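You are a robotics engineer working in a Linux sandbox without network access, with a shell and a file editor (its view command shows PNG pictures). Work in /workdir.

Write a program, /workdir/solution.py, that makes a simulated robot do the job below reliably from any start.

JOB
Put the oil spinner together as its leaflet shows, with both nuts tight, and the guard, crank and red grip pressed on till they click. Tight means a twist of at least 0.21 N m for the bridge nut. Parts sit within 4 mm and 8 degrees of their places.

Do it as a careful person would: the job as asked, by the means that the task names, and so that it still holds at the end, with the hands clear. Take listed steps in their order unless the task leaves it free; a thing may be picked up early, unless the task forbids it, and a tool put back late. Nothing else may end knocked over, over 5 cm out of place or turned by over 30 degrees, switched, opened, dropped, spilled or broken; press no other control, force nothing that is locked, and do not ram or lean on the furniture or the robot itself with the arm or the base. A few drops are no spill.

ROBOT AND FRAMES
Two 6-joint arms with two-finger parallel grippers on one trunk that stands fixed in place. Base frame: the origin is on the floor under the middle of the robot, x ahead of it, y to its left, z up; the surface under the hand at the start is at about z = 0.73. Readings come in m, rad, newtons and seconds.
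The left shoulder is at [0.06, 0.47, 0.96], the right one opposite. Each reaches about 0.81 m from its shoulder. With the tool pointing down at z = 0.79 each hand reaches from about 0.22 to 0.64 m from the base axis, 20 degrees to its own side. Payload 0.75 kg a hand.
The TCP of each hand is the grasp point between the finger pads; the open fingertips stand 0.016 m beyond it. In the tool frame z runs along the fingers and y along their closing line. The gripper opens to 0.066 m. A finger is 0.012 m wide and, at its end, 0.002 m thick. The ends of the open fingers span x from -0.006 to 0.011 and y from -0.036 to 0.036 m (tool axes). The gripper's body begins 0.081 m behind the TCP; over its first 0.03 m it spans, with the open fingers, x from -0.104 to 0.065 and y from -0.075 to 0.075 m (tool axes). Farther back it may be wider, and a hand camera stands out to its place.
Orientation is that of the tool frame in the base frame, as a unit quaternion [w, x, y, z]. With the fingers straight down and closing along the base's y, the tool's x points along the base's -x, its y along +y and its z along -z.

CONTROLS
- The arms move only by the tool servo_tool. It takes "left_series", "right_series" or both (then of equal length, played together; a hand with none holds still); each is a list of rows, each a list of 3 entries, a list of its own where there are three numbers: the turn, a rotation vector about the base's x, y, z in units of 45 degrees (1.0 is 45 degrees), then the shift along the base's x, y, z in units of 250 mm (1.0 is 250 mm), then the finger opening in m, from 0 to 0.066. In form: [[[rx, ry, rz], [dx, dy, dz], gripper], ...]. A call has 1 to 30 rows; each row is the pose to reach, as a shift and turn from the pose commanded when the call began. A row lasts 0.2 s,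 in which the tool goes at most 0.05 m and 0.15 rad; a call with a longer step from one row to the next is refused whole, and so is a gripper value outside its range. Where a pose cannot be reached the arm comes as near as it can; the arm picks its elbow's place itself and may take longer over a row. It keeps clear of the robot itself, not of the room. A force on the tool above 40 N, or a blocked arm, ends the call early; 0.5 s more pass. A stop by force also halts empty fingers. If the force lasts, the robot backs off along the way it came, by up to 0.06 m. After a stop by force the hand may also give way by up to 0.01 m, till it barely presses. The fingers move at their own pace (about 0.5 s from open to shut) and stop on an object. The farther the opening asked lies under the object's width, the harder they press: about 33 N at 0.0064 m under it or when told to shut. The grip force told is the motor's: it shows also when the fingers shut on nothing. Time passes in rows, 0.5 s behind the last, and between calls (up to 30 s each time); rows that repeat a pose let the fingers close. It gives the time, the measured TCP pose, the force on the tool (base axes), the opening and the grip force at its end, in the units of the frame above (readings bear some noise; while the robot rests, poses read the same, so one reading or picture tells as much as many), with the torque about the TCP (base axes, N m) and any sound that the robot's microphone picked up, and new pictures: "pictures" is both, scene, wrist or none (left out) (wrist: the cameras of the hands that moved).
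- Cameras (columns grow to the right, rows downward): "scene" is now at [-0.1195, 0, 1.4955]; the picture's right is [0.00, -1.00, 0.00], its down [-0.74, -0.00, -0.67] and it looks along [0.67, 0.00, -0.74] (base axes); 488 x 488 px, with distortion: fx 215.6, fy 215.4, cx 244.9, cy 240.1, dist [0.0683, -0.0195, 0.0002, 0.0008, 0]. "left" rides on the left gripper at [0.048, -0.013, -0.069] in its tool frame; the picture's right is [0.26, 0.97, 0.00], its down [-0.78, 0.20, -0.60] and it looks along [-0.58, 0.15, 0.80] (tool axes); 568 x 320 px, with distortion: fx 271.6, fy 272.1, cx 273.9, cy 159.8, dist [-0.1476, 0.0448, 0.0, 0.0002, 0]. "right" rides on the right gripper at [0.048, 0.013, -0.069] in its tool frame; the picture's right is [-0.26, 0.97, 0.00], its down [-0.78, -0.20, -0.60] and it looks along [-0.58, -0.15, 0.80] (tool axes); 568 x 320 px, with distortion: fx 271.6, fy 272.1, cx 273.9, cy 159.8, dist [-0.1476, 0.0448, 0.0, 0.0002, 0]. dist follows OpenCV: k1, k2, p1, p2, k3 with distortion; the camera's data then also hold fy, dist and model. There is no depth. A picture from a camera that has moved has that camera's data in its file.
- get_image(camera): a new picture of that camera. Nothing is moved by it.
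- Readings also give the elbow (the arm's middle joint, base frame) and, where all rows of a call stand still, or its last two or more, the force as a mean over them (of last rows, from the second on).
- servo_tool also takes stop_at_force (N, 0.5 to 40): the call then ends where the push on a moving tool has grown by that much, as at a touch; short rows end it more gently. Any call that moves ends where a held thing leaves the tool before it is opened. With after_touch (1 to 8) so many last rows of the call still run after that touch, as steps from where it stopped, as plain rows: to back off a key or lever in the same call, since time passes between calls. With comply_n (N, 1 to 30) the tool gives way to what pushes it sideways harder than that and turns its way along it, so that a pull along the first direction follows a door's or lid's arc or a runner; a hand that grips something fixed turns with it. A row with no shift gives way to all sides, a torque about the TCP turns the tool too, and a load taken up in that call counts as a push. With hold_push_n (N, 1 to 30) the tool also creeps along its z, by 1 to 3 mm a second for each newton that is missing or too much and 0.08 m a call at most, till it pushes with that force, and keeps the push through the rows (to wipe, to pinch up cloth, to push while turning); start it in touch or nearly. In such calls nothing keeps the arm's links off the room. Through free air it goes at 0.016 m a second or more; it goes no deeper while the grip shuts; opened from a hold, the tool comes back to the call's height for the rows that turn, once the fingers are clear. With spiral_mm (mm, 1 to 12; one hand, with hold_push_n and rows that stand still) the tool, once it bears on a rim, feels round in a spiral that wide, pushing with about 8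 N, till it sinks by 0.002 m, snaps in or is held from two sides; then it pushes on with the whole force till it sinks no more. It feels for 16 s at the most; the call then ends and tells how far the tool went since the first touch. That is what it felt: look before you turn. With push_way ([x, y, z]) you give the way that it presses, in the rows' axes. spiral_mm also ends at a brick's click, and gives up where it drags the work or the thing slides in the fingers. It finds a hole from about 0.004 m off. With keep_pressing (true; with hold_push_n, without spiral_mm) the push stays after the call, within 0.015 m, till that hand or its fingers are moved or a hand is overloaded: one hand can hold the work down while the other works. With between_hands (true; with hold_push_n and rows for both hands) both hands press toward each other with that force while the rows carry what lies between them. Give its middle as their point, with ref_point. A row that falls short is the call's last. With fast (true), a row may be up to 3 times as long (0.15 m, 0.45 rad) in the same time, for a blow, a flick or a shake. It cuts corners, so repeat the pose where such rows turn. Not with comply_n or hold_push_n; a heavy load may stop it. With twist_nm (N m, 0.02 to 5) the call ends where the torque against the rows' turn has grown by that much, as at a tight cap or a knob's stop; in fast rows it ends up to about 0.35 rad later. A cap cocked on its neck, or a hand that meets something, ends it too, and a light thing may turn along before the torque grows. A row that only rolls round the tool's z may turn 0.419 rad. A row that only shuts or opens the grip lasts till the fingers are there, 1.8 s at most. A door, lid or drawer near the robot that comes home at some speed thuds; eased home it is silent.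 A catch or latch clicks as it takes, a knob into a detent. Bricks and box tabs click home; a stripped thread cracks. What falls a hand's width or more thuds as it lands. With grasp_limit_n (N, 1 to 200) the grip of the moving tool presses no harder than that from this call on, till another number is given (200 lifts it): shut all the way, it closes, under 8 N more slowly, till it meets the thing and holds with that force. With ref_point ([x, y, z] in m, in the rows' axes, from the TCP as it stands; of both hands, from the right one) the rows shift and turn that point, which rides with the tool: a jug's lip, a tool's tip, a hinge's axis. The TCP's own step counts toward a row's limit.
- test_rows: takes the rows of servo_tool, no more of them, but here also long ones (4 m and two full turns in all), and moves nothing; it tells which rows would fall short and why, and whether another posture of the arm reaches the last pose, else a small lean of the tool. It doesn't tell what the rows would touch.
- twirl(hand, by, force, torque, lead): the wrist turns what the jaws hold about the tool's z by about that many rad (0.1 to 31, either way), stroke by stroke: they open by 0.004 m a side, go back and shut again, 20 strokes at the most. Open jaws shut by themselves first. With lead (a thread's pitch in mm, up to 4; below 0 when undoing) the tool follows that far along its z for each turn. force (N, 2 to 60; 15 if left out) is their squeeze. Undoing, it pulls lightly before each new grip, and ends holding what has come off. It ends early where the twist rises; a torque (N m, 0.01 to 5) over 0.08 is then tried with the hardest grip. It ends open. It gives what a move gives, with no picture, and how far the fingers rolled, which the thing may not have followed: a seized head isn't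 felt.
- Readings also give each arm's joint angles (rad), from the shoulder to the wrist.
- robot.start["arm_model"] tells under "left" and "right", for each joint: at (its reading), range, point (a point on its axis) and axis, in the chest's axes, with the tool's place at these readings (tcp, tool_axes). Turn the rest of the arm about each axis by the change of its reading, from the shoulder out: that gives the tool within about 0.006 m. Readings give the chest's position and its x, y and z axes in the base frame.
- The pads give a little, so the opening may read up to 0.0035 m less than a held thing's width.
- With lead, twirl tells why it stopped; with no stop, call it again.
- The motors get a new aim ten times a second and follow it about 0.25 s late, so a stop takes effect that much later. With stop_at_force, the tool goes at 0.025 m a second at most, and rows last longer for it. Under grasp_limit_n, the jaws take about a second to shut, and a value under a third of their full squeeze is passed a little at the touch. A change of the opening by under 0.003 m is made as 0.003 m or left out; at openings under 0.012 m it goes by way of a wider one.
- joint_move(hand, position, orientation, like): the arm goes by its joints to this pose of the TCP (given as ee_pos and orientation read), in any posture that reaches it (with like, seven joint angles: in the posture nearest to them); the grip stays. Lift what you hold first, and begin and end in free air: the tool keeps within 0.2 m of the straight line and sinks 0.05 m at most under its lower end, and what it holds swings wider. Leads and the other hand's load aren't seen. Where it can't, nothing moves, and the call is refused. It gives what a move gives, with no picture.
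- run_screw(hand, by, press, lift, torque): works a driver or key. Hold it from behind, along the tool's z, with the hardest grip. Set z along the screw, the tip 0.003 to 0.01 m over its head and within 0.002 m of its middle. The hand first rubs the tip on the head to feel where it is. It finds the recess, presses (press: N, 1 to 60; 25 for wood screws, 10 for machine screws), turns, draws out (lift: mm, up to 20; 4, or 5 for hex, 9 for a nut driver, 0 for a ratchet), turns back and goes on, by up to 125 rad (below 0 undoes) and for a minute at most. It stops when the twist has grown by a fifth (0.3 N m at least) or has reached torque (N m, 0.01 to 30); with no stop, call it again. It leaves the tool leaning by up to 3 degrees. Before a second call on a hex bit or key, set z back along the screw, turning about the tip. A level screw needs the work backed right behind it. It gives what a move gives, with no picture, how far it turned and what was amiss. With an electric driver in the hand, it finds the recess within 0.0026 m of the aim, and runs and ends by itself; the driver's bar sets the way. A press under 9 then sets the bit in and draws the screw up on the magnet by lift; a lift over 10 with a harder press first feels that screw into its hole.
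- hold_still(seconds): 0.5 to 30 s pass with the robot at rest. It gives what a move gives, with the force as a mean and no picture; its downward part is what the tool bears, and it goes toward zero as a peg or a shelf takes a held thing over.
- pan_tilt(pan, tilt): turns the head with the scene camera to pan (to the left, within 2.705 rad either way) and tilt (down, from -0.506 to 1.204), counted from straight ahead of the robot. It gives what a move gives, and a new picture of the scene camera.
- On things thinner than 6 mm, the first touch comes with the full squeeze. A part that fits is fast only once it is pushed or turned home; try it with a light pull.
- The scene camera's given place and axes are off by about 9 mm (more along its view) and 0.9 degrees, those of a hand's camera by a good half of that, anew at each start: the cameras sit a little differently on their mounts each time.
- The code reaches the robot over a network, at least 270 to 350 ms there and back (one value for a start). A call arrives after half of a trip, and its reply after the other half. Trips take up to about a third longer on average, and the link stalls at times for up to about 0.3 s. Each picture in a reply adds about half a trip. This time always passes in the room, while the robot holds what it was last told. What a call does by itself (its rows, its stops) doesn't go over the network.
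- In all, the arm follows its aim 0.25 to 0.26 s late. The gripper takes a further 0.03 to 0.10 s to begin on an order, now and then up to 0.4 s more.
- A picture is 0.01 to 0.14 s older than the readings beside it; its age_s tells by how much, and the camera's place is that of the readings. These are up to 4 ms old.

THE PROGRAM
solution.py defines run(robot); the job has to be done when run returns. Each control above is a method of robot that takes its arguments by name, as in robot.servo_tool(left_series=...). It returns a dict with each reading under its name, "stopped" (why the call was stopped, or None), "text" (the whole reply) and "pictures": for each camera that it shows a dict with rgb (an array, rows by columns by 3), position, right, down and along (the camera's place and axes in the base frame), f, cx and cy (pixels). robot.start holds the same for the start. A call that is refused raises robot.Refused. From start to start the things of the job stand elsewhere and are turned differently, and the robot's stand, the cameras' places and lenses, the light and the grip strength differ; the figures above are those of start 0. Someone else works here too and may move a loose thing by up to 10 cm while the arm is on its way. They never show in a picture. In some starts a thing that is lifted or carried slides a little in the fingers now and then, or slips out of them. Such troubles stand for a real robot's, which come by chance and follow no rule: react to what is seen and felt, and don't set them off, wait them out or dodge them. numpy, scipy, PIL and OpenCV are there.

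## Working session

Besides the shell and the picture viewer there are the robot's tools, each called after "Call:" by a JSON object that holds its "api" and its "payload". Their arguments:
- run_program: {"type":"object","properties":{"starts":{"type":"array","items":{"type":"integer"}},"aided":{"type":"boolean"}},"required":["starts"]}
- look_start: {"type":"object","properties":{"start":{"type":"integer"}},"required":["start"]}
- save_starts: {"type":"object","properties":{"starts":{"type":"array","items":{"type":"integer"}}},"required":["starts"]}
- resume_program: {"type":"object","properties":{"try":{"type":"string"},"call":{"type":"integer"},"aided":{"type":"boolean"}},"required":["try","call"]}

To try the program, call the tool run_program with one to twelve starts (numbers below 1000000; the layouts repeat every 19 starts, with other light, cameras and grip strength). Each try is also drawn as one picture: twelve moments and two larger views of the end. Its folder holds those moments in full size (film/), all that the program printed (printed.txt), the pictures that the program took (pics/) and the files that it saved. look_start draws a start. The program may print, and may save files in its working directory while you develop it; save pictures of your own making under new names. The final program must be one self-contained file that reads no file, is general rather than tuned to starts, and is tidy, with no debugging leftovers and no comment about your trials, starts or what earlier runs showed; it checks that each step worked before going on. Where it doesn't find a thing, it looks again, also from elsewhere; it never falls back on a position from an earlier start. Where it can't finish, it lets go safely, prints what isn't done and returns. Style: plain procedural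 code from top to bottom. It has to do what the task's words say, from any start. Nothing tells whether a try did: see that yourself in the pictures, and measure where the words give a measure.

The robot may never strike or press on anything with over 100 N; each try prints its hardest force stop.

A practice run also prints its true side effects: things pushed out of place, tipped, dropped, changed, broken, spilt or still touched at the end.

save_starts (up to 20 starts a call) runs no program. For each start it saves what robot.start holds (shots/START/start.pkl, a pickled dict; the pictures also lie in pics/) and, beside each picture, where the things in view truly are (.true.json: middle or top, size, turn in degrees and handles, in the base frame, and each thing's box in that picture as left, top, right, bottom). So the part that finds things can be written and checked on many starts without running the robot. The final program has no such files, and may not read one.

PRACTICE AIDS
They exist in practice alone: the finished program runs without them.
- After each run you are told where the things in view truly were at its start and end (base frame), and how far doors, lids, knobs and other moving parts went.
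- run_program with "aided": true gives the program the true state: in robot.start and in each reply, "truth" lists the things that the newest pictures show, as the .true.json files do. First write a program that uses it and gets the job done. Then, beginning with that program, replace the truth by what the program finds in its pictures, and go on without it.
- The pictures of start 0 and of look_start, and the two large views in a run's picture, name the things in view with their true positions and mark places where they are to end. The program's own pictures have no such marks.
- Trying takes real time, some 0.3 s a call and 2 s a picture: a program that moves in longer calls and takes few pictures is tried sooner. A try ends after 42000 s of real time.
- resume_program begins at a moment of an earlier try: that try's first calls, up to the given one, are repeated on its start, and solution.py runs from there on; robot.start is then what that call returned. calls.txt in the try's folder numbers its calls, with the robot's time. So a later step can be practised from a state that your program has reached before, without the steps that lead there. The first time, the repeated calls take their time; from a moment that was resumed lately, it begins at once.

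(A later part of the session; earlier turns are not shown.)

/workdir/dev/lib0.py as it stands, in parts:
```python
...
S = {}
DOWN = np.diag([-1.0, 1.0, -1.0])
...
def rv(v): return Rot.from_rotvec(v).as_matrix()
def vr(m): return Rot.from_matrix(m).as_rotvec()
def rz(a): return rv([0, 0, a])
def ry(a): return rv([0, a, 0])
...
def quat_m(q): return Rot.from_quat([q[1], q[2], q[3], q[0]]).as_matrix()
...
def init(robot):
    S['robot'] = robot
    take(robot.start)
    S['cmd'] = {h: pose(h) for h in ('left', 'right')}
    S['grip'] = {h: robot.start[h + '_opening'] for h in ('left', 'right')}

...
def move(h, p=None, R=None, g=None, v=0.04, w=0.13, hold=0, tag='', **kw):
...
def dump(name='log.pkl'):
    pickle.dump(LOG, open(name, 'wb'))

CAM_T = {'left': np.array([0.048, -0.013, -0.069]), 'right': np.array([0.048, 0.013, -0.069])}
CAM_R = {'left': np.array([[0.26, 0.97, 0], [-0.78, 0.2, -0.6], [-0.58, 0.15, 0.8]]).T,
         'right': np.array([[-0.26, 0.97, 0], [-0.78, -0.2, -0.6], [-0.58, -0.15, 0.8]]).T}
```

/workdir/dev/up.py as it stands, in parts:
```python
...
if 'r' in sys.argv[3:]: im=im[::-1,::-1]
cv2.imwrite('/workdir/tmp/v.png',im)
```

```bash
cd /workdir; ls -R runs/003_start0; cut -c1-900 runs/003_start0/printed.txt; cat runs/003_start0/calls.txt | cut -c1-200
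```

```text
runs/003_start0:
calls.txt
film
film.png
log.pkl
pics
printed.txt
solution.py

runs/003_start0/film:
00_0s.png
01_0s.png
02_7s.png
03_7s.png
04_7s.png
05_12s.png
06_12s.png
07_18s.png
08_18s.png
09_18s.png
10_20s.png
11_20s.png

runs/003_start0/pics:
000_left.json
000_left.png
000_right.json
000_right.png
000_scene.json
000_scene.png
002_left.json
002_left.png
003_left.json
003_left.png
005_left.json
005_left.png
006_left.json
006_left.png
007_left.json
007_left.png
008_left.json
008_left.png
010_left.json
010_left.png
011_left.json
011_left.png
012_left.json
012_left.png
014_left.json
014_left.png
t: 2.1
left_ee_pos: [0.3499, 0.2291, 1.0736]
left_orientation: [-0.004, 0.001, 1.0, 0.005]
left_ft_force: [2.4, -0.4, 1.8]
left_wrist_torque: [0.01, 0.15, 0.02]
left_opening: 0.066
left_finger_force: 0.1
left_joint angles: [0.695, 0.07, 0.0, 1.442, -0.002, 1.644, 0.691]
left_elbow: [0.122, 0.4191, 1.2551]
right_ee_pos: [0.3421, -0.348, 1.0395]
right_orientation: [-0.004, 0.0, 1.0, 0.002]
right_ft_force: [5.4, 3.1, 1.7]
right_wrist_torque: [-0.12, 0.11, 0.02]
right_opening: 0.066
right_finger_force: 0.0
right_joint angles: [0.405, -0.164, 0.0, 1.822, 0.007, 1.491, 0.403]
right_elbow: [0.0691, -0.4661, 1.2659]
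right joints allow a turn about the tool's z of: [2.618, -3.316]
chest position: [0.0, -0.0001, 0.9601]
chest axes: [[1.0, 0.0, 0.0], [0.0, 1.0, 0.0], [0.0, 0.0, 1.0]]
head pan, tilt: [0.0, 0.836]
{'stopped': None, 't': 2.1, 'left_ee_pos': [0.3499, 0.2291, 1.0736], 'left_orientation': [-0.004, 0.001, 1.0, 0.005], 'left_ft_force': [2.4, -0.4, 1.8], 'left_wrist_torque': [0.01, 0.15, 0.02], 'left_opening': 0.066, 'left_finger_force': 0.1, 'left_joint angles': [0.695, 0.07, 0.0, 1.442, -0.002, 1.644, 0.691], 'left_elbow': [0.122, 0.4191, 1.2551], 'right_ee_pos': [0.3421, -0.348, 1.0395], 'right_orientation': [-0.004, 0.0, 1.0, 0.002], 'right_ft_force': [5.4, 3.1, 1.7], 'right_wrist_torque': [-0.12, 0.11, 0.02], 'right_opening': 0.066, 'right_finger_force': 0.0, 'right_joint angles': [0.405, -0.164, 0.0, 1.822, 0.007, 1.491, 0.403], 'right_elbow': [0.0691, -0.4661, 1.2659], "right joints allow a turn about the tool's z of": [2.618, -3.316], 'chest position': [0.0, -0.0001, 0.9601], 'chest axes': [[1.0, 0.0, 0.0], [0.0, 1.0, 0.0], [0.0, 0.0, 1.0]], 'head pan, tilt': [0.0, 0.836], 'truth
[0.59231013 0.21013372 0.97174804] [-0.00451013  0.00216628 -0.00574804] [ 0.15784409  0.65628461 -0.74288917]
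[0.59231013 0.13013372 0.97174804] [-0.00321013  0.00206628 -0.00484804] [ 0.13009601  0.4284585  -1.0229325 ]
[0.59231013 0.05013372 0.97174804] [ 0.00078987  0.00286628 -0.00724804] [ 0.23304729  0.41488093 -0.97486769]
[ 0.59231013 -0.02986628  0.97174804] [-0.00061013  0.04426628 -0.00934804] [ 0.26025282  0.16726468 -1.10395435]
[ 0.59231013 -0.10986628  0.97174804] [-0.00101013  0.12476628 -0.00914804] [ 0.32229893  0.29822745 -0.9327386 ]
[ 0.55585447 -0.10986628  0.92811448] [0.02744553 0.12476628 0.02718552] [  0.12332909 -16.32402325  -1.05264527]
[ 0.55585447 -0.02986628  0.92811448] [0.02534553 0.12616628 0.00958552] [  1.32210511 -14.71149145  -0.75473084]
[0.55585447 0.05013372 0.92811448] [0.02744553 0.12446628 0.01508552] [  0.35087557 -15.10736334  -0.44129776]
[0.55585447 0.13013372 0.92811448] [0.02884553 0.12226628 0.02028552] [  0.25983045 -15.23633241  -0.59952909]
[0.55585447 0.21013372 0.92811448] [0.02894553 0.12406628 0.02118552] [ -0.10384365 -15.15702107  -0.56305309]
t: 19.8
left_ee_pos: [0.5848, 0.3342, 0.9493]
left_orientation: [0.381, 0.125, 0.915, 0.048]
left_ft_force: [7.7, -2.6, -1.6]
left_mean force: [7.15, -2.85, -1.98]
left_wrist_torque: [0.15, 0.12, 0.07]
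left_opening: 0.066
left_finger_force: 0.0
left_joint angles: [0.337, 0.284, 0.0, 1.778, -0.644, 0.391, 0.578]
left_elbow: [0.193, 0.423, 1.231]
right_ee_pos: [0.3417, -0.3479, 1.0391]
right_orientation: [-0.005, 0.0, 1.0, 0.002]
right_ft_force: [5.5, 1.9, 2.4]
right_mean force: [6.17, 2.94, 2.28]
right_wrist_torque: [-0.12, 0.13, -0.02]
right_opening: 0.066
right_finger_force: 0.1
right_joint angles: [0.403, -0.164, 0.0, 1.824, 0.009, 1.491, 0.401]
right_elbow: [0.0691, -0.4661, 1.2659]
left joints allow a turn about the tool's z of: [3.665, -2.443]
chest position: [0.0, -0.0001, 0.9601]
chest axes: [[1.0, 0.0, 0.0], [0.0, 1.0, 0.0], [0.0, 0.0, 1.0]]
head pan, tilt: [0.0, 0.836]
{'stopped': None, 't': 19.8, 'left_ee_pos': [0.5848, 0.3342, 0.9493], 'left_orientation': [0.381, 0.125, 0.915, 0.048], 'left_ft_force': [7.7, -2.6, -1.6], 'left_mean force': [7.15, -2.85, -1.98], 'left_wrist_torque': [0.15, 0.12, 0.07], 'left_opening': 0.066, 'left_finger_force': 0.0, 'left_joint angles': [0.337, 0.284, 0.0, 1.778, -0.644, 0.391, 0.578], 'left_elbow': [0.193, 0.423, 1.231], 'right_ee_pos': [0.3417, -0.3479, 1.0391], 'right_orientation': [-0.005, 0.0, 1.0, 0.002], 'right_ft_force': [5.5, 1.9, 2.4], 'right_mean force': [6.17, 2.94, 2.28], 'right_wrist_torque': [-0.12, 0.13, -0.02], 'right_opening': 0.066, 'right_finger_force': 0.1, 'right_joint angles': [0.403, -0.164, 0.0, 1.824, 0.009, 1.491, 0.401], 'right_elbow': [0.0691, -0.4661, 1.2659], "left joints allow a turn about the tool's z of": [3.665, -2.443], 'chest position': [0.0, -0.0001, 0.9601], 'chest axes': [[1.0, 
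1 2.1 s servo_tool
2 4.9 s servo_tool
3 6.7 s servo_tool
4 8.4 s servo_tool
5 9.9 s servo_tool
6 11.2 s servo_tool
7 12.3 s servo_tool
8 14.4 s servo_tool
9 16.2 s servo_tool
10 18.0 s servo_tool
11 19.8 s servo_tool
```

View /workdir/runs/003_start0/film.png

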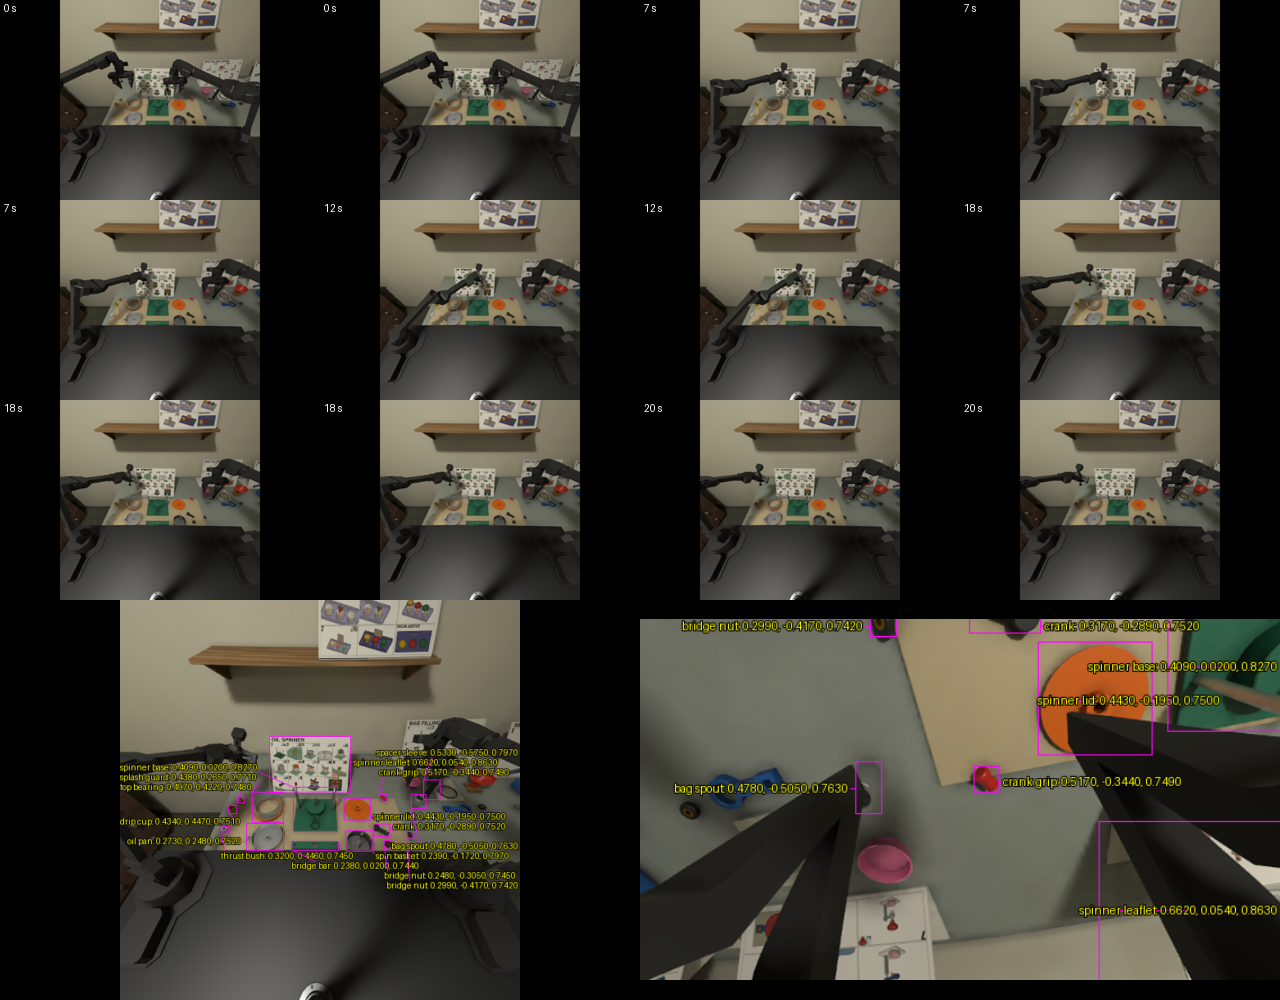

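```bash
cd /workdir; cat > dev/mont.py <<'E'
import sys,cv2,numpy as np
# usage: mont.py cols scale [r] files...
cols=int(sys.argv[1]); s=float(sys.argv[2]); fs=sys.argv[3:]
rot = fs[0]=='r'
if rot: fs=fs[1:]
ims=[]
for f in fs:
    im=cv2.imread(f)
    if rot: im=im[::-1,::-1].copy()
    im=cv2.resize(im,None,fx=s,fy=s,interpolation=cv2.INTER_CUBIC if s>=1 else cv2.INTER_AREA)
    cv2.putText(im,f.split('/')[-1],(3,12),0,0.4,(0,255,255),1)
    ims.append(im)
H=max(i.shape[0] for i in ims); W=max(i.shape[1] for i in ims)
rows=(len(ims)+cols-1)//cols
out=np.zeros((rows*H,cols*W,3),np.uint8)
for k,i in enumerate(ims):
    out[k//cols*H:k//cols*H+i.shape[0],k%cols*W:k%cols*W+i.shape[1]]=i
cv2.imwrite('/workdir/tmp/v.png',out)
E
python3 dev/mont.py 2 1.6 r runs/003_start0/pics/00{2,3,5,6}_left.png
python3 -c "
import pickle
L=pickle.load(open('runs/003_start0/log.pkl','rb'))
for l in L[5:8]: print(l['r']['text'][-300:], [k for k in l['r'] if k not in L[1]['r']]); print([ (k,l['r'][k]) for k in l['r'] if k not in L[1]['r']])
"
```

```text
ht_joint angles: [0.403, -0.164, 0.0, 1.824, 0.009, 1.491, 0.401]
right_elbow: [0.0691, -0.4661, 1.2659]
left joints allow a turn about the tool's z of: [3.665, -2.443]
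chest position: [0.0, -0.0001, 0.9601]
chest axes: [[1.0, 0.0, 0.0], [0.0, 1.0, 0.0], [0.0, 0.0, 1.0]]
head pan, tilt: [0.0, 0.836] ['left hand out of reach, approached as far as the arm can', "left joints allow a turn about the tool's z of"]
[('left hand out of reach, approached as far as the arm can', 'row 2 (row 2: the arm is stretched; short by 0.043 m and 0.0 rad)'), ("left joints allow a turn about the tool's z of", [3.665, -2.443])]
ht_joint angles: [0.403, -0.164, 0.0, 1.824, 0.009, 1.491, 0.401]
right_elbow: [0.0691, -0.4661, 1.2659]
left joints allow a turn about the tool's z of: [3.665, -2.443]
chest position: [0.0, -0.0001, 0.9601]
chest axes: [[1.0, 0.0, 0.0], [0.0, 1.0, 0.0], [0.0, 0.0, 1.0]]
head pan, tilt: [0.0, 0.836] ['left hand out of reach, approached as far as the arm can', "left joints allow a turn about the tool's z of"]
[('left hand out of reach, approached as far as the arm can', 'row 1 (row 1: the arm is stretched; short by 0.038 m and 0.0 rad)'), ("left joints allow a turn about the tool's z of", [3.665, -2.443])]
ht_joint angles: [0.403, -0.164, 0.0, 1.824, 0.009, 1.491, 0.401]
right_elbow: [0.0691, -0.4661, 1.2659]
left joints allow a turn about the tool's z of: [3.665, -2.443]
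chest position: [0.0, -0.0001, 0.9601]
chest axes: [[1.0, 0.0, 0.0], [0.0, 1.0, 0.0], [0.0, 0.0, 1.0]]
head pan, tilt: [0.0, 0.836] ['left hand out of reach, approached as far as the arm can', "left joints allow a turn about the tool's z of"]
[('left hand out of reach, approached as far as the arm can', 'row 1 (row 1: the arm is stretched; short by 0.009 m and 0.052 rad)'), ("left joints allow a turn about the tool's z of", [3.665, -2.443])]
```

View /workdir/tmp/v.png

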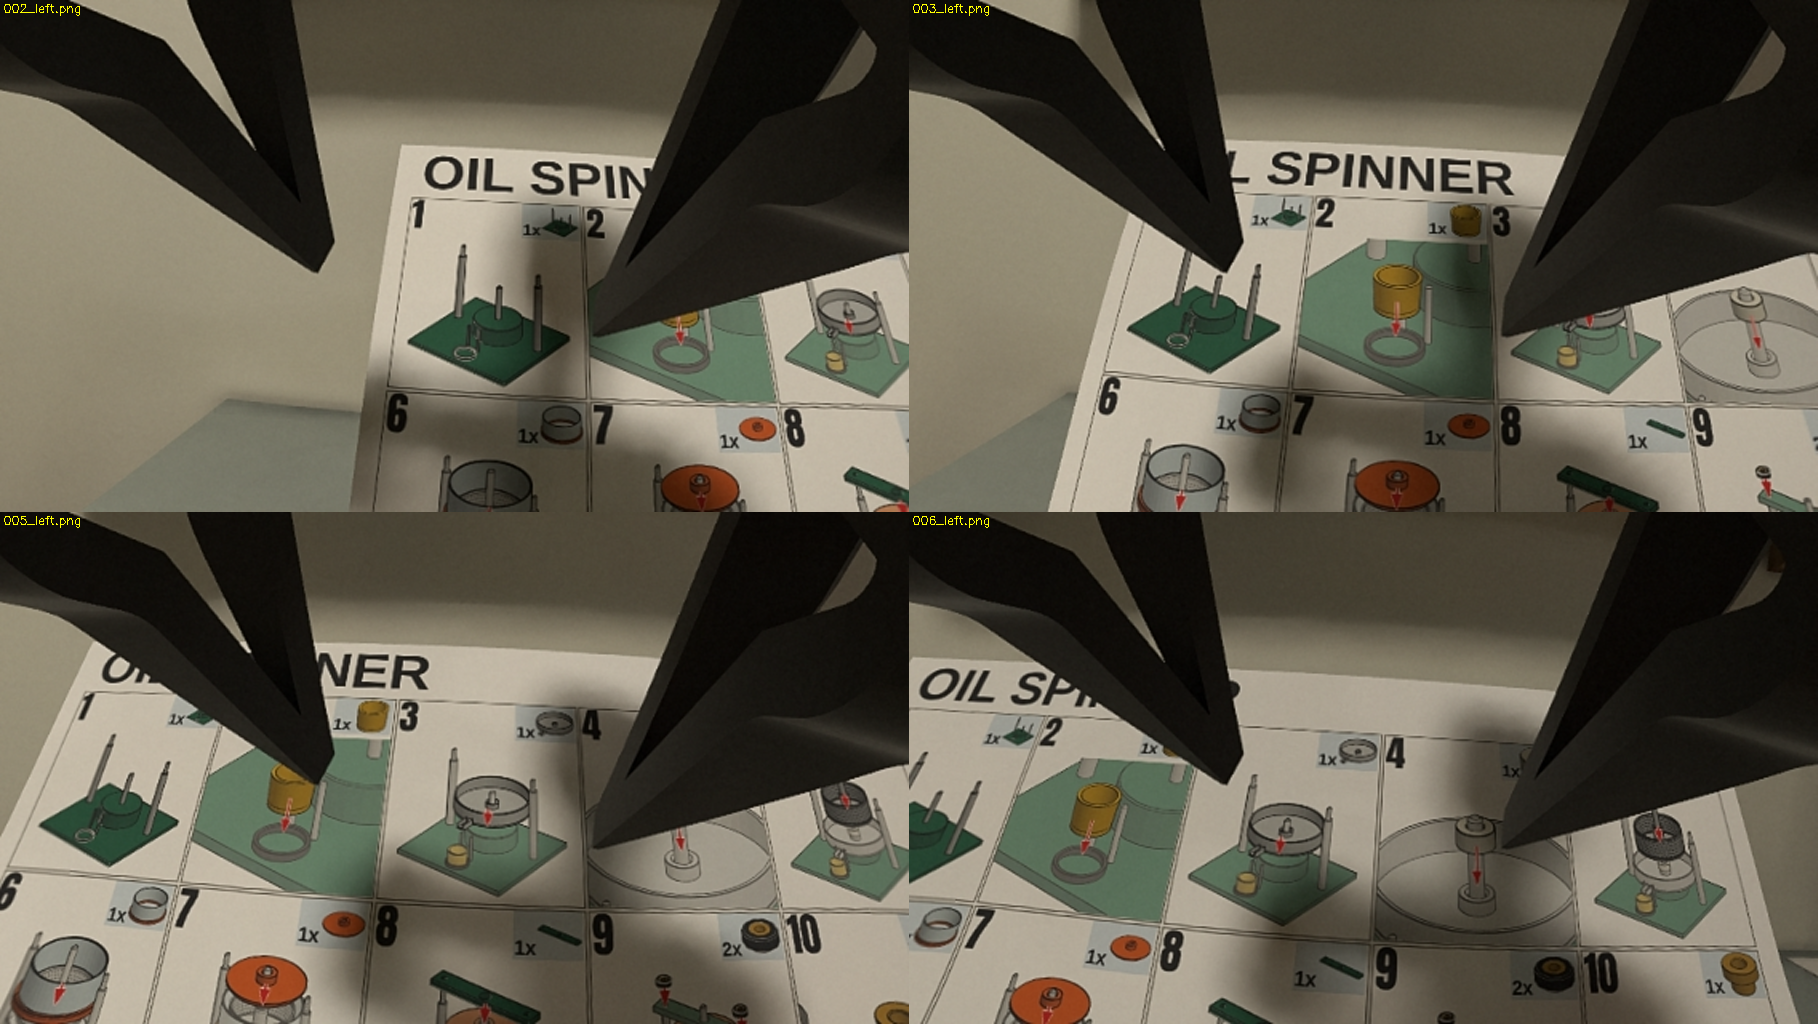

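```bash
cd /workdir; cat >> dev/lib0.py <<'E'

SHOULDER = {'left': np.array([0.06, 0.47, 0.96]), 'right': np.array([0.06, -0.47, 0.96])}
L1, L2, L3, BEND = 0.3059, 0.3, 0.1997, 0.196
LO = np.array([-3.054, -1.815, 0.035, -3.054, -1.8326, -3.054]); HI = np.array([3.054, 1.2217, 3.1067, 3.054, 2.199, 3.054])
SIGN = {'left': np.array([-1, 1, 1, -1, 1, -1.0]), 'right': np.ones(6)}

def fk(h, q):
    q = np.array(q) * SIGN[h]
    A = rz(q[0])
    e = SHOULDER[h] + A @ ry(q[1] + BEND) @ [0, 0, L1]
    F = A @ ry(q[1] + q[2])
    w = e + F @ [0, 0, L2]
    R = F @ rz(q[3]) @ ry(q[4]) @ rz(q[5])
    return w + R[:, 2] * L3, R

def ik(h, p, R, flip=False):
    w = np.array(p) - R[:, 2] * L3 - SHOULDER[h]
    d = np.linalg.norm(w)
    if d > L1 + L2 - 1e-4: return None
    q0 = np.arctan2(w[1], w[0])
    bend = np.arccos((d * d - L1 * L1 - L2 * L2) / (2 * L1 * L2))
    a = np.arctan2(np.hypot(w[0], w[1]), w[2]) - np.arctan2(L2 * np.sin(bend), L1 + L2 * np.cos(bend))
    M = (rz(q0) @ ry(a + bend)).T @ R
    s = -1 if flip else 1
    q4 = s * np.arccos(np.clip(M[2, 2], -1, 1))
    return np.array([q0, a - BEND, bend + BEND, np.arctan2(s * M[1, 2], s * M[0, 2]), q4, np.arctan2(s * M[2, 1], -s * M[2, 0])]) * SIGN[h]

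def joints(h, r=None):
    return np.delete(np.array((r or S['r'])[h + '_joint angles']), 2)

def tool(az, tilt, roll=0):
    return rz(np.radians(az)) @ ry(-np.radians(tilt)) @ DOWN @ rz(np.radians(roll))

def look_pose(h, P, az, el, dist, up=14, roll=0):
    """camera looks at P along azimuth az, el below the horizon; P lies 'up' degrees over the picture's middle"""
    e = np.radians(el - up)
    along = np.array([np.cos(e), 0, -np.sin(e)]); right = np.array([0, 1.0, 0])
    C = np.stack([right, np.cross(along, right), along], 1)
    d = np.array([np.cos(np.radians(el)), 0, -np.sin(np.radians(el))])
    C = rz(np.radians(az)) @ rv(d * np.radians(roll)) @ C
    U, _, Vt = np.linalg.svd(CAM_R[h])
    R = C @ (U @ Vt).T
    c = np.array(P) - rz(np.radians(az)) @ d * dist
    return c - R @ CAM_T[h], R
E
cat > tmp/t.py <<'E'
exec(open('dev/lib0.py').read())
np.set_printoptions(precision=4,suppress=True,linewidth=200)
L=pickle.load(open('runs/003_start0/log.pkl','rb'))
for l in L[:9]:
    r=l['r']
    for h in ('left','right'):
        q=joints(h,r); p,R=fk(h,q)
        pm=np.array(r[h+'_ee_pos']); Rm=quat_m(r[h+'_orientation'])
        if h=='left' or l is L[0]: print(h,q,p-pm,vr(R@Rm.T),ik(h,pm,Rm), np.linalg.norm(pm-Rm[:,2]*L3-SHOULDER[h]))
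for s in range(5):
    d=pickle.load(open(f'shots/{s}/start.pkl','rb'))
    for h in ('left','right'):
        c=d['pictures'][h]; R=quat_m(d[h+'_orientation']); p=np.array(d[h+'_ee_pos'])
        print(s,h,R.T@(c['position']-p),R.T@c['right'],R.T@c['along'],c['f'],c['fy'],c['cx'],c['cy'],c['dist'],c['rgb'].shape)
    c=d['pictures']['scene']; print(c['position'],c['f'],c['cx'],c['cy'],c['dist'],c['rgb'].shape,d['head pan, tilt'])
E
python3 tmp/t.py
```

```text
left [0.695 0.07  1.442 0.002 1.644 0.691] [-0.0002 -0.0004 -0.0005] [-0.0003  0.0024 -0.0021] [0.6947 0.0685 1.4422 0.0002 1.6437 0.6927] 0.4920531802801671
right [0.929 0.393 1.096 0.    1.674 0.925] [-0.0006  0.0002 -0.0005] [-0.0011  0.0029  0.002 ] [ 0.9283  0.3919  1.096  -0.0016  1.6724  0.9262] 0.5455843476431528
left [ 0.695  0.07   1.442 -0.002  1.644  0.691] [-0.0001 -0.0002 -0.0005] [ 0.0007  0.0018 -0.0019] [ 0.6947  0.0685  1.4422 -0.0026  1.6435  0.6925] 0.492052807443954
left [ 0.597  0.422  1.534 -0.85   0.592  0.899] [-0.0001  0.0002  0.0002] [ 0.0017  0.0021 -0.0011] [ 0.5975  0.4224  1.5351 -0.8552  0.5903  0.9063] 0.47509446225542473
left [ 0.728  0.586  1.257 -0.813  0.754  0.901] [-0.0006 -0.0003 -0.0002] [ 0.0014  0.0008 -0.0007] [ 0.7269  0.5865  1.2561 -0.8131  0.7529  0.9016] 0.5227713275203806
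left [ 0.829  0.845  0.794 -0.737  0.97   0.808] [-0.0005 -0.0004  0.0003] [ 0.001  -0.0006 -0.0011] [ 0.8279  0.8456  0.7933 -0.736   0.9697  0.8083] 0.5790779308433381
left [ 0.874  1.119  0.272 -0.674  1.187  0.663] [ 0.0001  0.0002 -0.0003] [ 0.0029  0.001  -0.0007] [ 0.8742  1.1118  0.2858 -0.6759  1.1803  0.6703] 0.6052897635125032
left [ 0.874  1.119  0.269 -0.672  1.192  0.663] [ 0.0001  0.0001 -0.    ] [ 0.0009  0.0013 -0.001 ] [ 0.8745  1.1156  0.2763 -0.6745  1.1886  0.6678] 0.6054119344685646
left [ 0.874  1.127  0.248 -0.62   1.239  0.639] [0.0001 0.0005 0.    ] [0.0012 0.0011 0.0021] [ 0.8745  1.1184  0.2659 -0.6215  1.2292  0.6444] 0.6055300970251998
left [ 0.778  0.719  1.075 -0.709  0.878  0.829] [0.0003 0.0003 0.0005] [ 0.0004  0.0006 -0.0003] [ 0.7789  0.7191  1.0767 -0.7109  0.8769  0.8322] 0.5481094190010005
0 left [ 0.0473 -0.0127 -0.0701] [0.2551 0.9669 0.0011] [-0.5775  0.1515  0.8021] 271.6 272.1 273.9 159.8 [-0.1476  0.0448  0.      0.0002  0.    ] (320, 568, 3)
0 right [ 0.0485  0.0125 -0.0697] [-0.2562  0.9666  0.0004] [-0.5773 -0.1534  0.802 ] 271.6 272.1 273.9 159.8 [-0.1476  0.0448  0.      0.0002  0.    ] (320, 568, 3)
[-0.1195  0.      1.4955] 215.6 244.9 240.1 [ 0.0683 -0.0195  0.0002  0.0008  0.    ] (488, 488, 3) [0.0, 0.836]
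1 left [ 0.0475 -0.0128 -0.0699] [0.2562 0.9666 0.0021] [-0.5763  0.1509  0.8033] 271.6 272.1 273.9 159.8 [-0.1476  0.0448  0.      0.0002  0.    ] (320, 568, 3)
1 right [ 0.0481  0.0125 -0.0697] [-0.2582  0.9661  0.0014] [-0.5763 -0.1552  0.8024] 271.6 272.1 273.9 159.8 [-0.1476  0.0448  0.      0.0002  0.    ] (320, 568, 3)
[-0.13    0.0038  1.4826] 209.8 244.9 240.1 [ 0.0683 -0.0195  0.0002  0.0008  0.    ] (488, 488, 3) [0.051, 0.993]
2 left [ 0.0474 -0.0126 -0.0702] [0.2547 0.9671 0.0013] [-0.5781  0.1511  0.8019] 271.6 272.1 273.9 159.8 [-0.1476  0.0448  0.      0.0002  0.    ] (320, 568, 3)
2 right [ 0.0483  0.0123 -0.0695] [-0.2576  0.9662 -0.0007] [-0.5775 -0.1533  0.8019] 271.6 272.1 273.9 159.8 [-0.1476  0.0448  0.      0.0002  0.    ] (320, 568, 3)
[-0.1156 -0.0042  1.5018] 189.7 244.9 240.1 [ 0.0683 -0.0195  0.0002  0.0008  0.    ] (488, 488, 3) [-0.045, 0.766]
3 left [ 0.0475 -0.0127 -0.0704] [0.2555 0.9668 0.001 ] [-0.577   0.1518  0.8025] 271.6 272.1 273.9 159.8 [-0.1476  0.0448  0.      0.0002  0.    ] (320, 568, 3)
3 right [ 0.0484  0.0123 -0.0697] [-0.2573  0.9664  0.0004] [-0.5761 -0.1537  0.8028] 271.6 272.1 273.9 159.8 [-0.1476  0.0448  0.      0.0002  0.    ] (320, 568, 3)
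[-0.1365  0.0122  1.477 ] 238.0 244.9 240.1 [ 0.0683 -0.0195  0.0002  0.0008  0.    ] (488, 488, 3) [0.171, 1.066]
4 left [ 0.0478 -0.0127 -0.0703] [ 0.257   0.9664 -0.0005] [-0.5774  0.1539  0.8017] 271.6 272.1 273.9 159.8 [-0.1476  0.0448  0.      0.0002  0.    ] (320, 568, 3)
4 right [ 0.0482  0.0125 -0.0698] [-0.2557  0.9668 -0.0016] [-0.5774 -0.1515  0.8022] 271.6 272.1 273.9 159.8 [-0.1476  0.0448  0.      0.0002  0.    ] (320, 568, 3)
[-0.128  -0.009   1.4851] 210.8 244.9 240.1 [ 0.0683 -0.0195  0.0002  0.0008  0.    ] (488, 488, 3) [-0.113, 0.96]
```

```bash
cd /workdir; cat >> dev/lib0.py <<'E'

def az_to(h, P):
    d = np.array(P) - SHOULDER[h]
    return np.degrees(np.arctan2(d[1], d[0]))

def ok(h, p, R):
    q = ik(h, p, R)
    return q is not None and np.all(q > LO + 0.03) and np.all(q < HI - 0.03) and q[2] > 0.33 and q[4] > 0.2

def goto(h, p, R, zs=0.97, **kw):
    if not ok(h, p, R):
        print('unreachable', h, p, ik(h, p, R)); return None
    p0, R0 = S['cmd'][h]
    if zs:
        if p0[2] < zs: move(h, [p0[0], p0[1], zs])
        move(h, [p[0], p[1], max(zs, p[2])], R)
    r = move(h, p, R, **kw)
    for k in r:
        if 'out of reach' in k: print(k, r[k])
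    return r

def look(h, P, el, dist, daz=0, zs=0.97, tag='', up=14):
    p, R = look_pose(h, P, az_to(h, P) + daz, el, dist, up)
    return goto(h, p, R, zs, pictures='wrist', hold=1, tag=tag)
E
cat > dev/exp2.py <<'E'
def run(robot):
    init(robot)
    T = {}
    for t in robot.start['truth']:
        T[t['name'] + ('2' if t['name'] in T else '')] = np.array(t['centre'])
    move('right', [0.34, -0.35, 1.04], DOWN)
    h = 'left'
    for n, d in (('drip cup', .12), ('thrust bush', .11), ('top bearing', .11)):
        for el in (88, 55, 28):
            look(h, T[n], el, d, zs=0.9 if el == 88 else 0, tag=n, up=20 if el == 88 else 12)
    for n, d in (('splash guard', .19), ('oil pan', .19)):
        for el in (88, 55, 35):
            look(h, T[n], el, d, zs=0.95 if el == 88 else 0, tag=n, up=8)
    look(h, [0.273, 0.31, 0.75], 60, 0.13, tag='spout', zs=0.92)
    for el in (88, 55):
        look(h, [0.238, 0.06, 0.745], el, 0.16, tag='bridge bar', zs=0.97 if el == 88 else 0)
    look(h, [0.41, 0.02, 0.78], 85, 0.28, tag='base', zs=1.0)
    look(h, [0.41, 0.02, 0.80], 50, 0.32, tag='base', zs=0)
    look(h, [0.41, 0.02, 0.82], 25, 0.32, tag='base', zs=0, up=8)
    look(h, [0.36, 0.02, 0.77], 45, 0.14, tag='base', zs=0.97, daz=-15)
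    look(h, [0.443, 0.11, 0.9], 20, 0.11, tag='post', zs=0.99)
    look(h, [0.443, 0.02, 0.84], 35, 0.13, tag='spindle', zs=0.99, daz=30)
    for y, z, el, d in ((0.19, 0.78, 40, 0.15), (0.17, 0.85, 30, 0.13), (0.06, 0.85, 35, 0.15)):
        P = [0.566 + (z - 0.73) * 0.365, y, z]
        look(h, P, el, d, tag='leaflet', zs=1.03, daz=-az_to(h, P) - (25 if y > 0.1 else 20))
    goto(h, [0.35, 0.3, 1.04], DOWN, 1.04)
    h = 'right'
    for n, d in (('crank grip', .11), ('crank', .12), ('bridge nut2', .11), ('bridge nut', .11)):
        for el in (88, 55, 30):
            look(h, T[n], el, d, zs=0.9 if el == 88 else 0, tag=n, up=20 if el == 88 else 12)
    look(h, T['crank grip'], 40, .11, daz=70, zs=0.92, tag='crank grip')
    look(h, T['crank grip'], 40, .11, daz=-70, zs=0.92, tag='crank grip')
    for n, d in (('spinner lid', .18), ('spin basket', .19)):
        for el in (88, 55, 30):
            look(h, T[n], el, d, zs=0.97 if el == 88 else 0, tag=n, up=8)
    for y, z, el, d in ((-0.08, 0.78, 35, 0.16), (-0.08, 0.85, 30, 0.14), (0.0, 0.78, 35, 0.2)):
        P = [0.566 + (z - 0.73) * 0.365, y, z]
        look(h, P, el, d, tag='leaflet', zs=1.03, daz=-10 if y < 0 else 15)
    goto(h, [0.35, -0.3, 1.04], DOWN, 1.04)
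    dump()
E
cat dev/lib0.py dev/exp2.py > solution.py
```

```text
(no output)
```

Call:
{"api": "run_program", "payload": {"starts": [0], "aided": true}}

```text
start 0: the program ran to its end; ended at 169 s after 88 calls; force stops 0; side effects: none; picture: runs/004_start0/film.png
truly, at the start (base frame, m): drip cup middle [0.434, 0.447, 0.751], turned 114.0 degrees; oil pan middle [0.273, 0.248, 0.752], turned -180.0 degrees; thrust bush middle [0.32, 0.446, 0.745], turned 177.0 degrees; spin basket middle [0.239, -0.172, 0.797], turned -167.0 degrees; spinner lid middle [0.443, -0.195, 0.75], turned -90.0 degrees; bridge bar middle [0.238, 0.02, 0.744], turned -90.0 degrees; top bearing middle [0.497, 0.422, 0.748], turned -14.0 degrees; splash guard middle [0.438, 0.265, 0.771], turned 81.0 degrees; bridge nut middle [0.248, -0.305, 0.745], turned -90.0 degrees; bridge nut middle [0.299, -0.417, 0.742], turned -20.0 degrees; crank middle [0.317, -0.289, 0.752], turned 147.0 degrees; crank grip middle [0.517, -0.344, 0.749], turned 26.0 degrees; spinner base middle [0.409, 0.02, 0.827], turned -90.0 degrees; beige work board middle [0.358, 0.02, 0.738], turned -90.0 degrees; spinner leaflet middle [0.662, 0.054, 0.863], turned -91.0 degrees
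truly, at the end (base frame, m): drip cup middle [0.434, 0.447, 0.751], turned 114.0 degrees; oil pan middle [0.273, 0.248, 0.752], turned -180.0 degrees; thrust bush middle [0.32, 0.446, 0.745], turned 177.0 degrees; spin basket middle [0.239, -0.172, 0.797], turned -167.0 degrees; spinner lid middle [0.443, -0.195, 0.75], turned -90.0 degrees; bridge bar middle [0.238, 0.02, 0.744], turned -90.0 degrees; top bearing middle [0.497, 0.422, 0.748], turned -14.0 degrees; splash guard middle [0.438, 0.265, 0.771], turned 81.0 degrees; bridge nut middle [0.248, -0.305, 0.745], turned -90.0 degrees; bridge nut middle [0.299, -0.417, 0.742], turned -20.0 degrees; crank middle [0.317, -0.289, 0.752], turned 147.0 degrees; crank grip middle [0.517, -0.344, 0.749], turned 26.0 degrees; bag spout middle [0.478, -0.505, 0.763], turned -90.0 degrees; spinner base middle [0.409, 0.02, 0.827], turned -90.0 degrees; spacer sleeve middle [0.533, -0.575, 0.797], turned -90.0 degrees; beige work board middle [0.358, 0.02, 0.738], turned -90.0 degrees
unreachable left [0.40945876 0.44885676 0.78249899] [0.05946949 0.29758391 2.55911751 3.1368804  0.36508294 2.88762533]
unreachable left [0.30431923 0.44779582 0.77180427] [0.08845463 0.29205144 2.91279289 3.13750276 0.71322344 2.88500966]
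unreachable left [0.48135275 0.42406766 0.77480427] [0.10792553 0.43284914 2.28605904 3.13540154 0.22729079 2.88963348]
unreachable left [0.21749854 0.30634764 0.82107694] [ 0.80286417 -0.19749316  2.85623786  0.07731179  0.02493998 -0.33699286]
unreachable left [0.41144526 0.01870683 0.97805451] None
unreachable left [0.42943394 0.12322746 0.92728733] [ 0.75321062  0.20429864  2.00521259  0.01316685  0.10758639 -0.27075007]
unreachable right [ 0.50279141 -0.3482773   0.77633864] [0.26772737 0.48268967 2.1277732  3.12665898 0.08394418 2.89859586]
unreachable right [ 0.29799088 -0.30281202  0.78433864] [0.61104666 0.20214726 2.74822772 3.13679977 0.42384964 2.88706569]
unreachable right [ 0.29722923 -0.41774799  0.7730465 ] [ 0.21607007  0.13425897  2.63830531  0.00468037  0.19029861 -0.26353358]
unreachable right [ 0.28459254 -0.42055027  0.76933864] [0.21432897 0.28455524 2.94604038 3.13734348 0.70406783 2.88483247]
unreachable right [ 0.23707951 -0.31504601  0.77233864] [0.71661046 0.25636895 2.93068267 3.13727218 0.66052428 2.88514677]
unreachable right [ 0.38018291 -0.2405307   0.80679562] [ 6.21174949e-01  2.62119530e-01  2.33628121e+00  2.57823466e+00
  2.43570871e-03 -2.83636894e+00]
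unreachable right [ 0.1948898  -0.24610854  0.85879562] [ 1.02705015 -0.28977276  2.76067417  0.0157564   0.12545724 -0.2748713 ]
```

```bash
cd /workdir; cat > dev/show.py <<'E'
import sys,cv2,numpy as np,pickle
# show.py run cols scale sel...   (sel: tags or indices of pictures)
def pics(run):
    import glob
    d=glob.glob(f'/workdir/runs/{int(run):03d}_*')[0]
    L=pickle.load(open(d+'/log.pkl','rb'))
    out=[]
    for l in L:
        for c,p in (l['r'].get('pictures') or {}).items():
            out.append(dict(tag=l['tag'],cam=c,p=p,r=l['r']))
    return out
def mont(ims,cols,name='/workdir/tmp/v.png'):
    H=max(i.shape[0] for i in ims); W=max(i.shape[1] for i in ims)
    rows=(len(ims)+cols-1)//cols
    out=np.zeros((rows*H,cols*W,3),np.uint8)
    for k,i in enumerate(ims):
        out[k//cols*H:k//cols*H+i.shape[0],k%cols*W:k%cols*W+i.shape[1]]=i
    cv2.imwrite(name,out)
def prep(p,cam,s,label,gam=0.75):
    im=p[...,::-1]
    if cam!='scene': im=im[::-1,::-1]
    im=(255*(im/255.)**gam).astype(np.uint8)
    im=cv2.resize(im,None,fx=s,fy=s,interpolation=cv2.INTER_CUBIC if s>=1 else cv2.INTER_AREA)
    cv2.putText(im,label,(3,12),0,0.45,(0,255,255),1)
    return im
if __name__=='__main__':
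    P=pics(sys.argv[1])
    if len(sys.argv)==2:
        print([(i,p['tag']) for i,p in enumerate(P)]); sys.exit()
    cols=int(sys.argv[2]); s=float(sys.argv[3]); sel=sys.argv[4:]
    ims=[prep(p['p']['rgb'],p['cam'],s,f"{i} {p['tag']}") for i,p in enumerate(P) if p['tag'] in sel or str(i) in sel]
    mont(ims,cols)
E
python3 dev/show.py 4; python3 dev/show.py 4 2 1.6 leaflet
```

```text
[(0, ''), (1, ''), (2, ''), (3, 'drip cup'), (4, 'drip cup'), (5, 'thrust bush'), (6, 'thrust bush'), (7, 'top bearing'), (8, 'top bearing'), (9, 'splash guard'), (10, 'splash guard'), (11, 'splash guard'), (12, 'oil pan'), (13, 'oil pan'), (14, 'spout'), (15, 'bridge bar'), (16, 'bridge bar'), (17, 'base'), (18, 'base'), (19, 'base'), (20, 'spindle'), (21, 'leaflet'), (22, 'leaflet'), (23, 'leaflet'), (24, 'crank grip'), (25, 'crank grip'), (26, 'crank'), (27, 'crank'), (28, 'bridge nut2'), (29, 'bridge nut'), (30, 'bridge nut'), (31, 'crank grip'), (32, 'crank grip'), (33, 'spinner lid'), (34, 'spinner lid'), (35, 'spin basket'), (36, 'spin basket'), (37, 'leaflet'), (38, 'leaflet'), (39, 'leaflet')]
```

View /workdir/tmp/v.png

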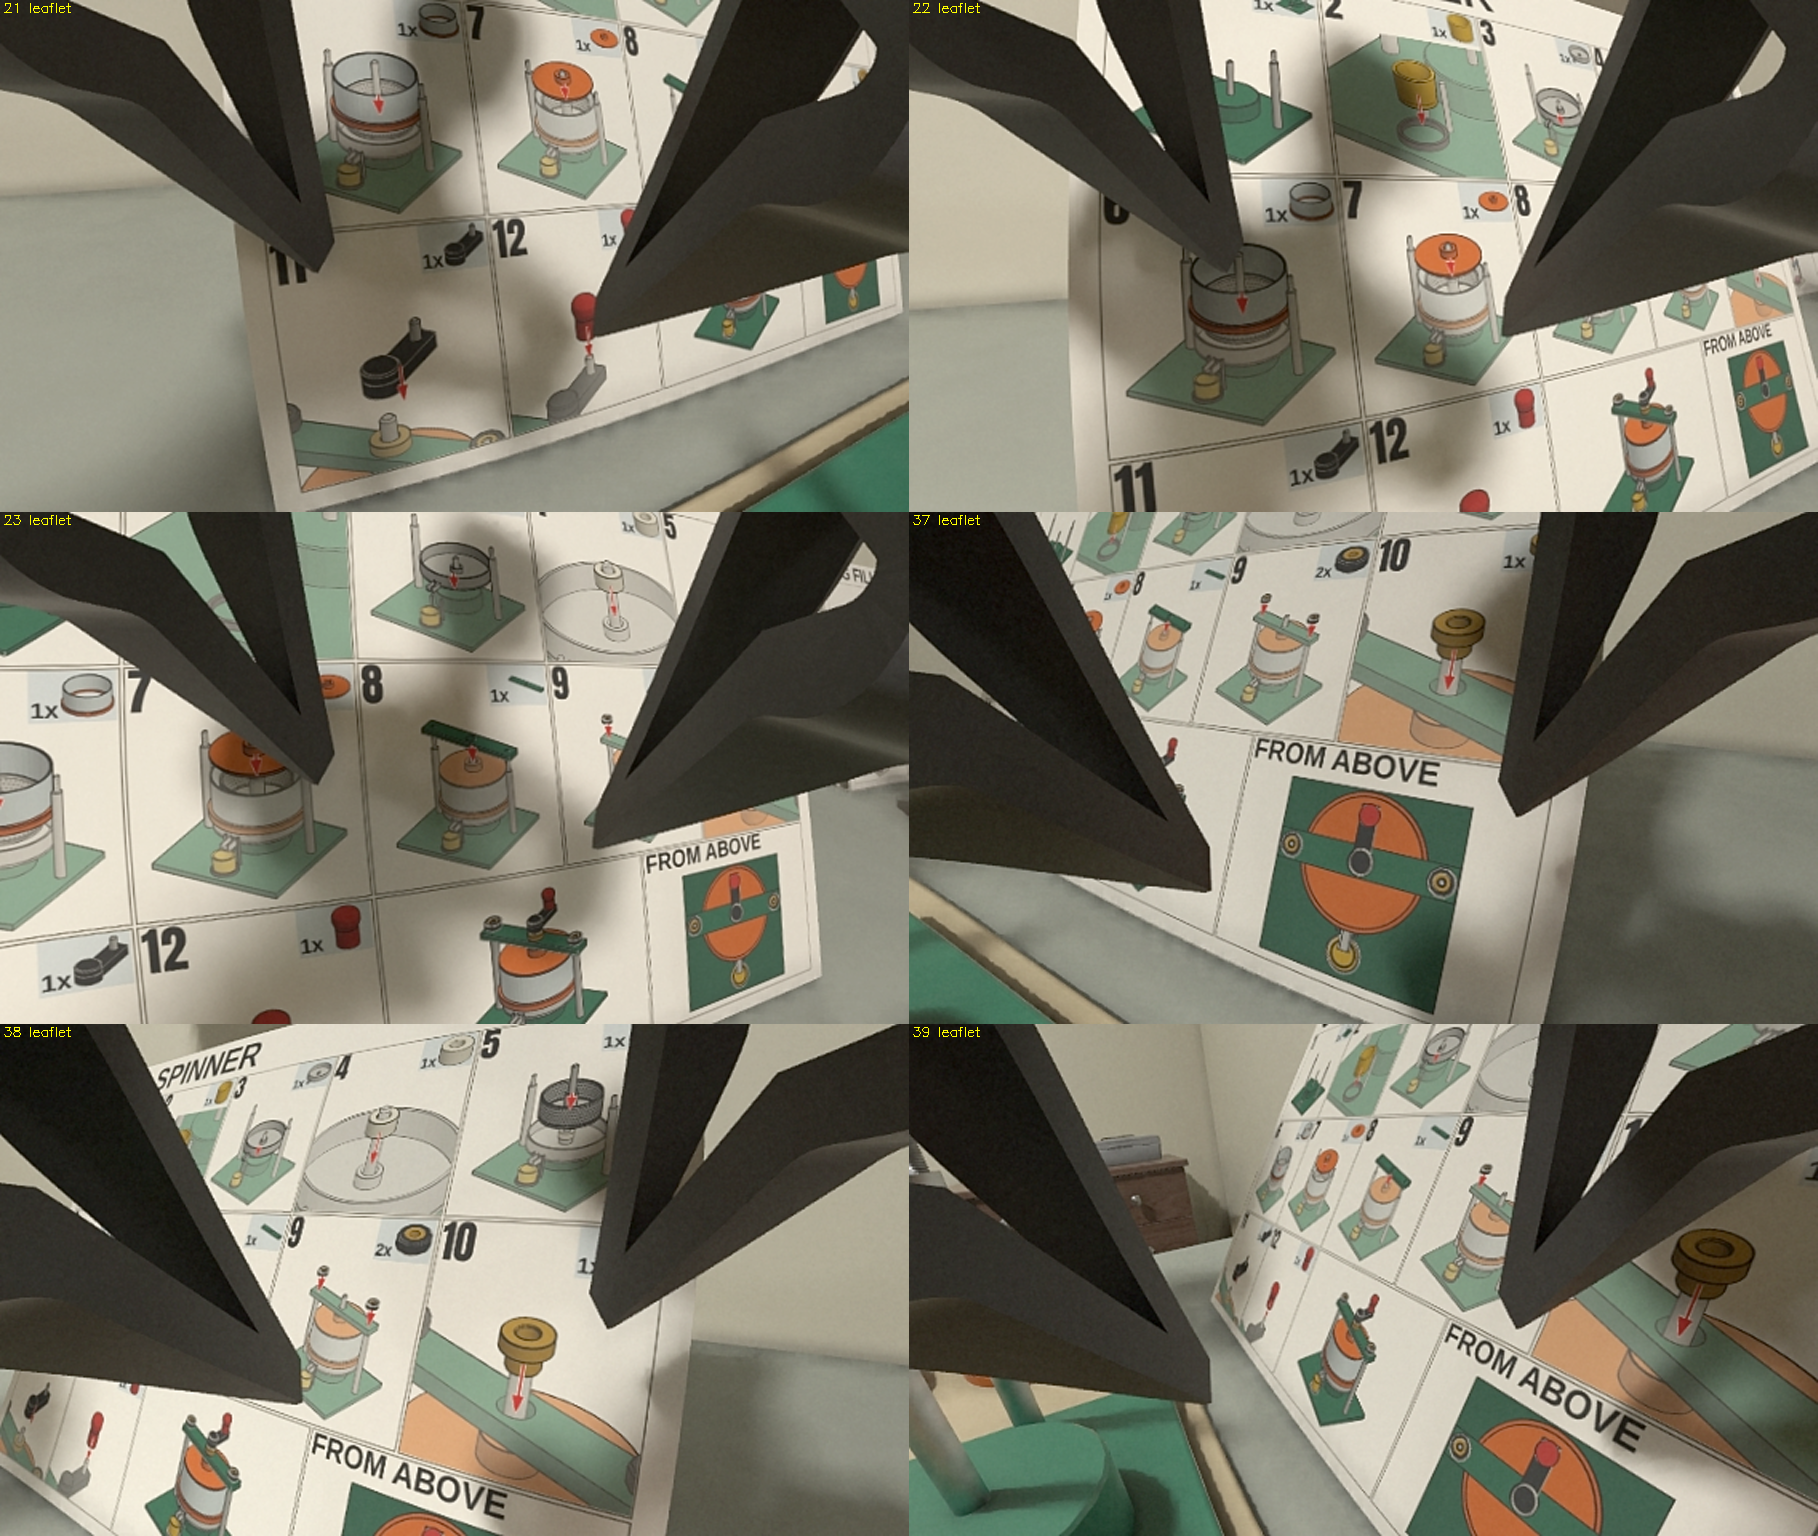

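```bash
cd /workdir; cat > dev/crop.py <<'E'
import sys; sys.path.insert(0,'/workdir/dev')
from show import *
# crop.py run cols scale x0 y0 x1 y1 idx...  (coordinates in the turned picture)
P=pics(sys.argv[1]); cols=int(sys.argv[2]); s=float(sys.argv[3]); x0,y0,x1,y1=map(int,sys.argv[4:8])
ims=[]
for i in sys.argv[8:]:
    p=P[int(i)]; im=p['p']['rgb']
    if p['cam']!='scene': im=im[::-1,::-1]
    ims.append(prep(im[y0:y1,x0:x1],'scene',s,f"{i} {p['tag']}"))
mont(ims,cols)
E
python3 dev/crop.py 4 5 2 205 125 385 305 3 4 5 6 7 8 24 25 31 32 26 27 28 29 30
```

```text
(no output)
```

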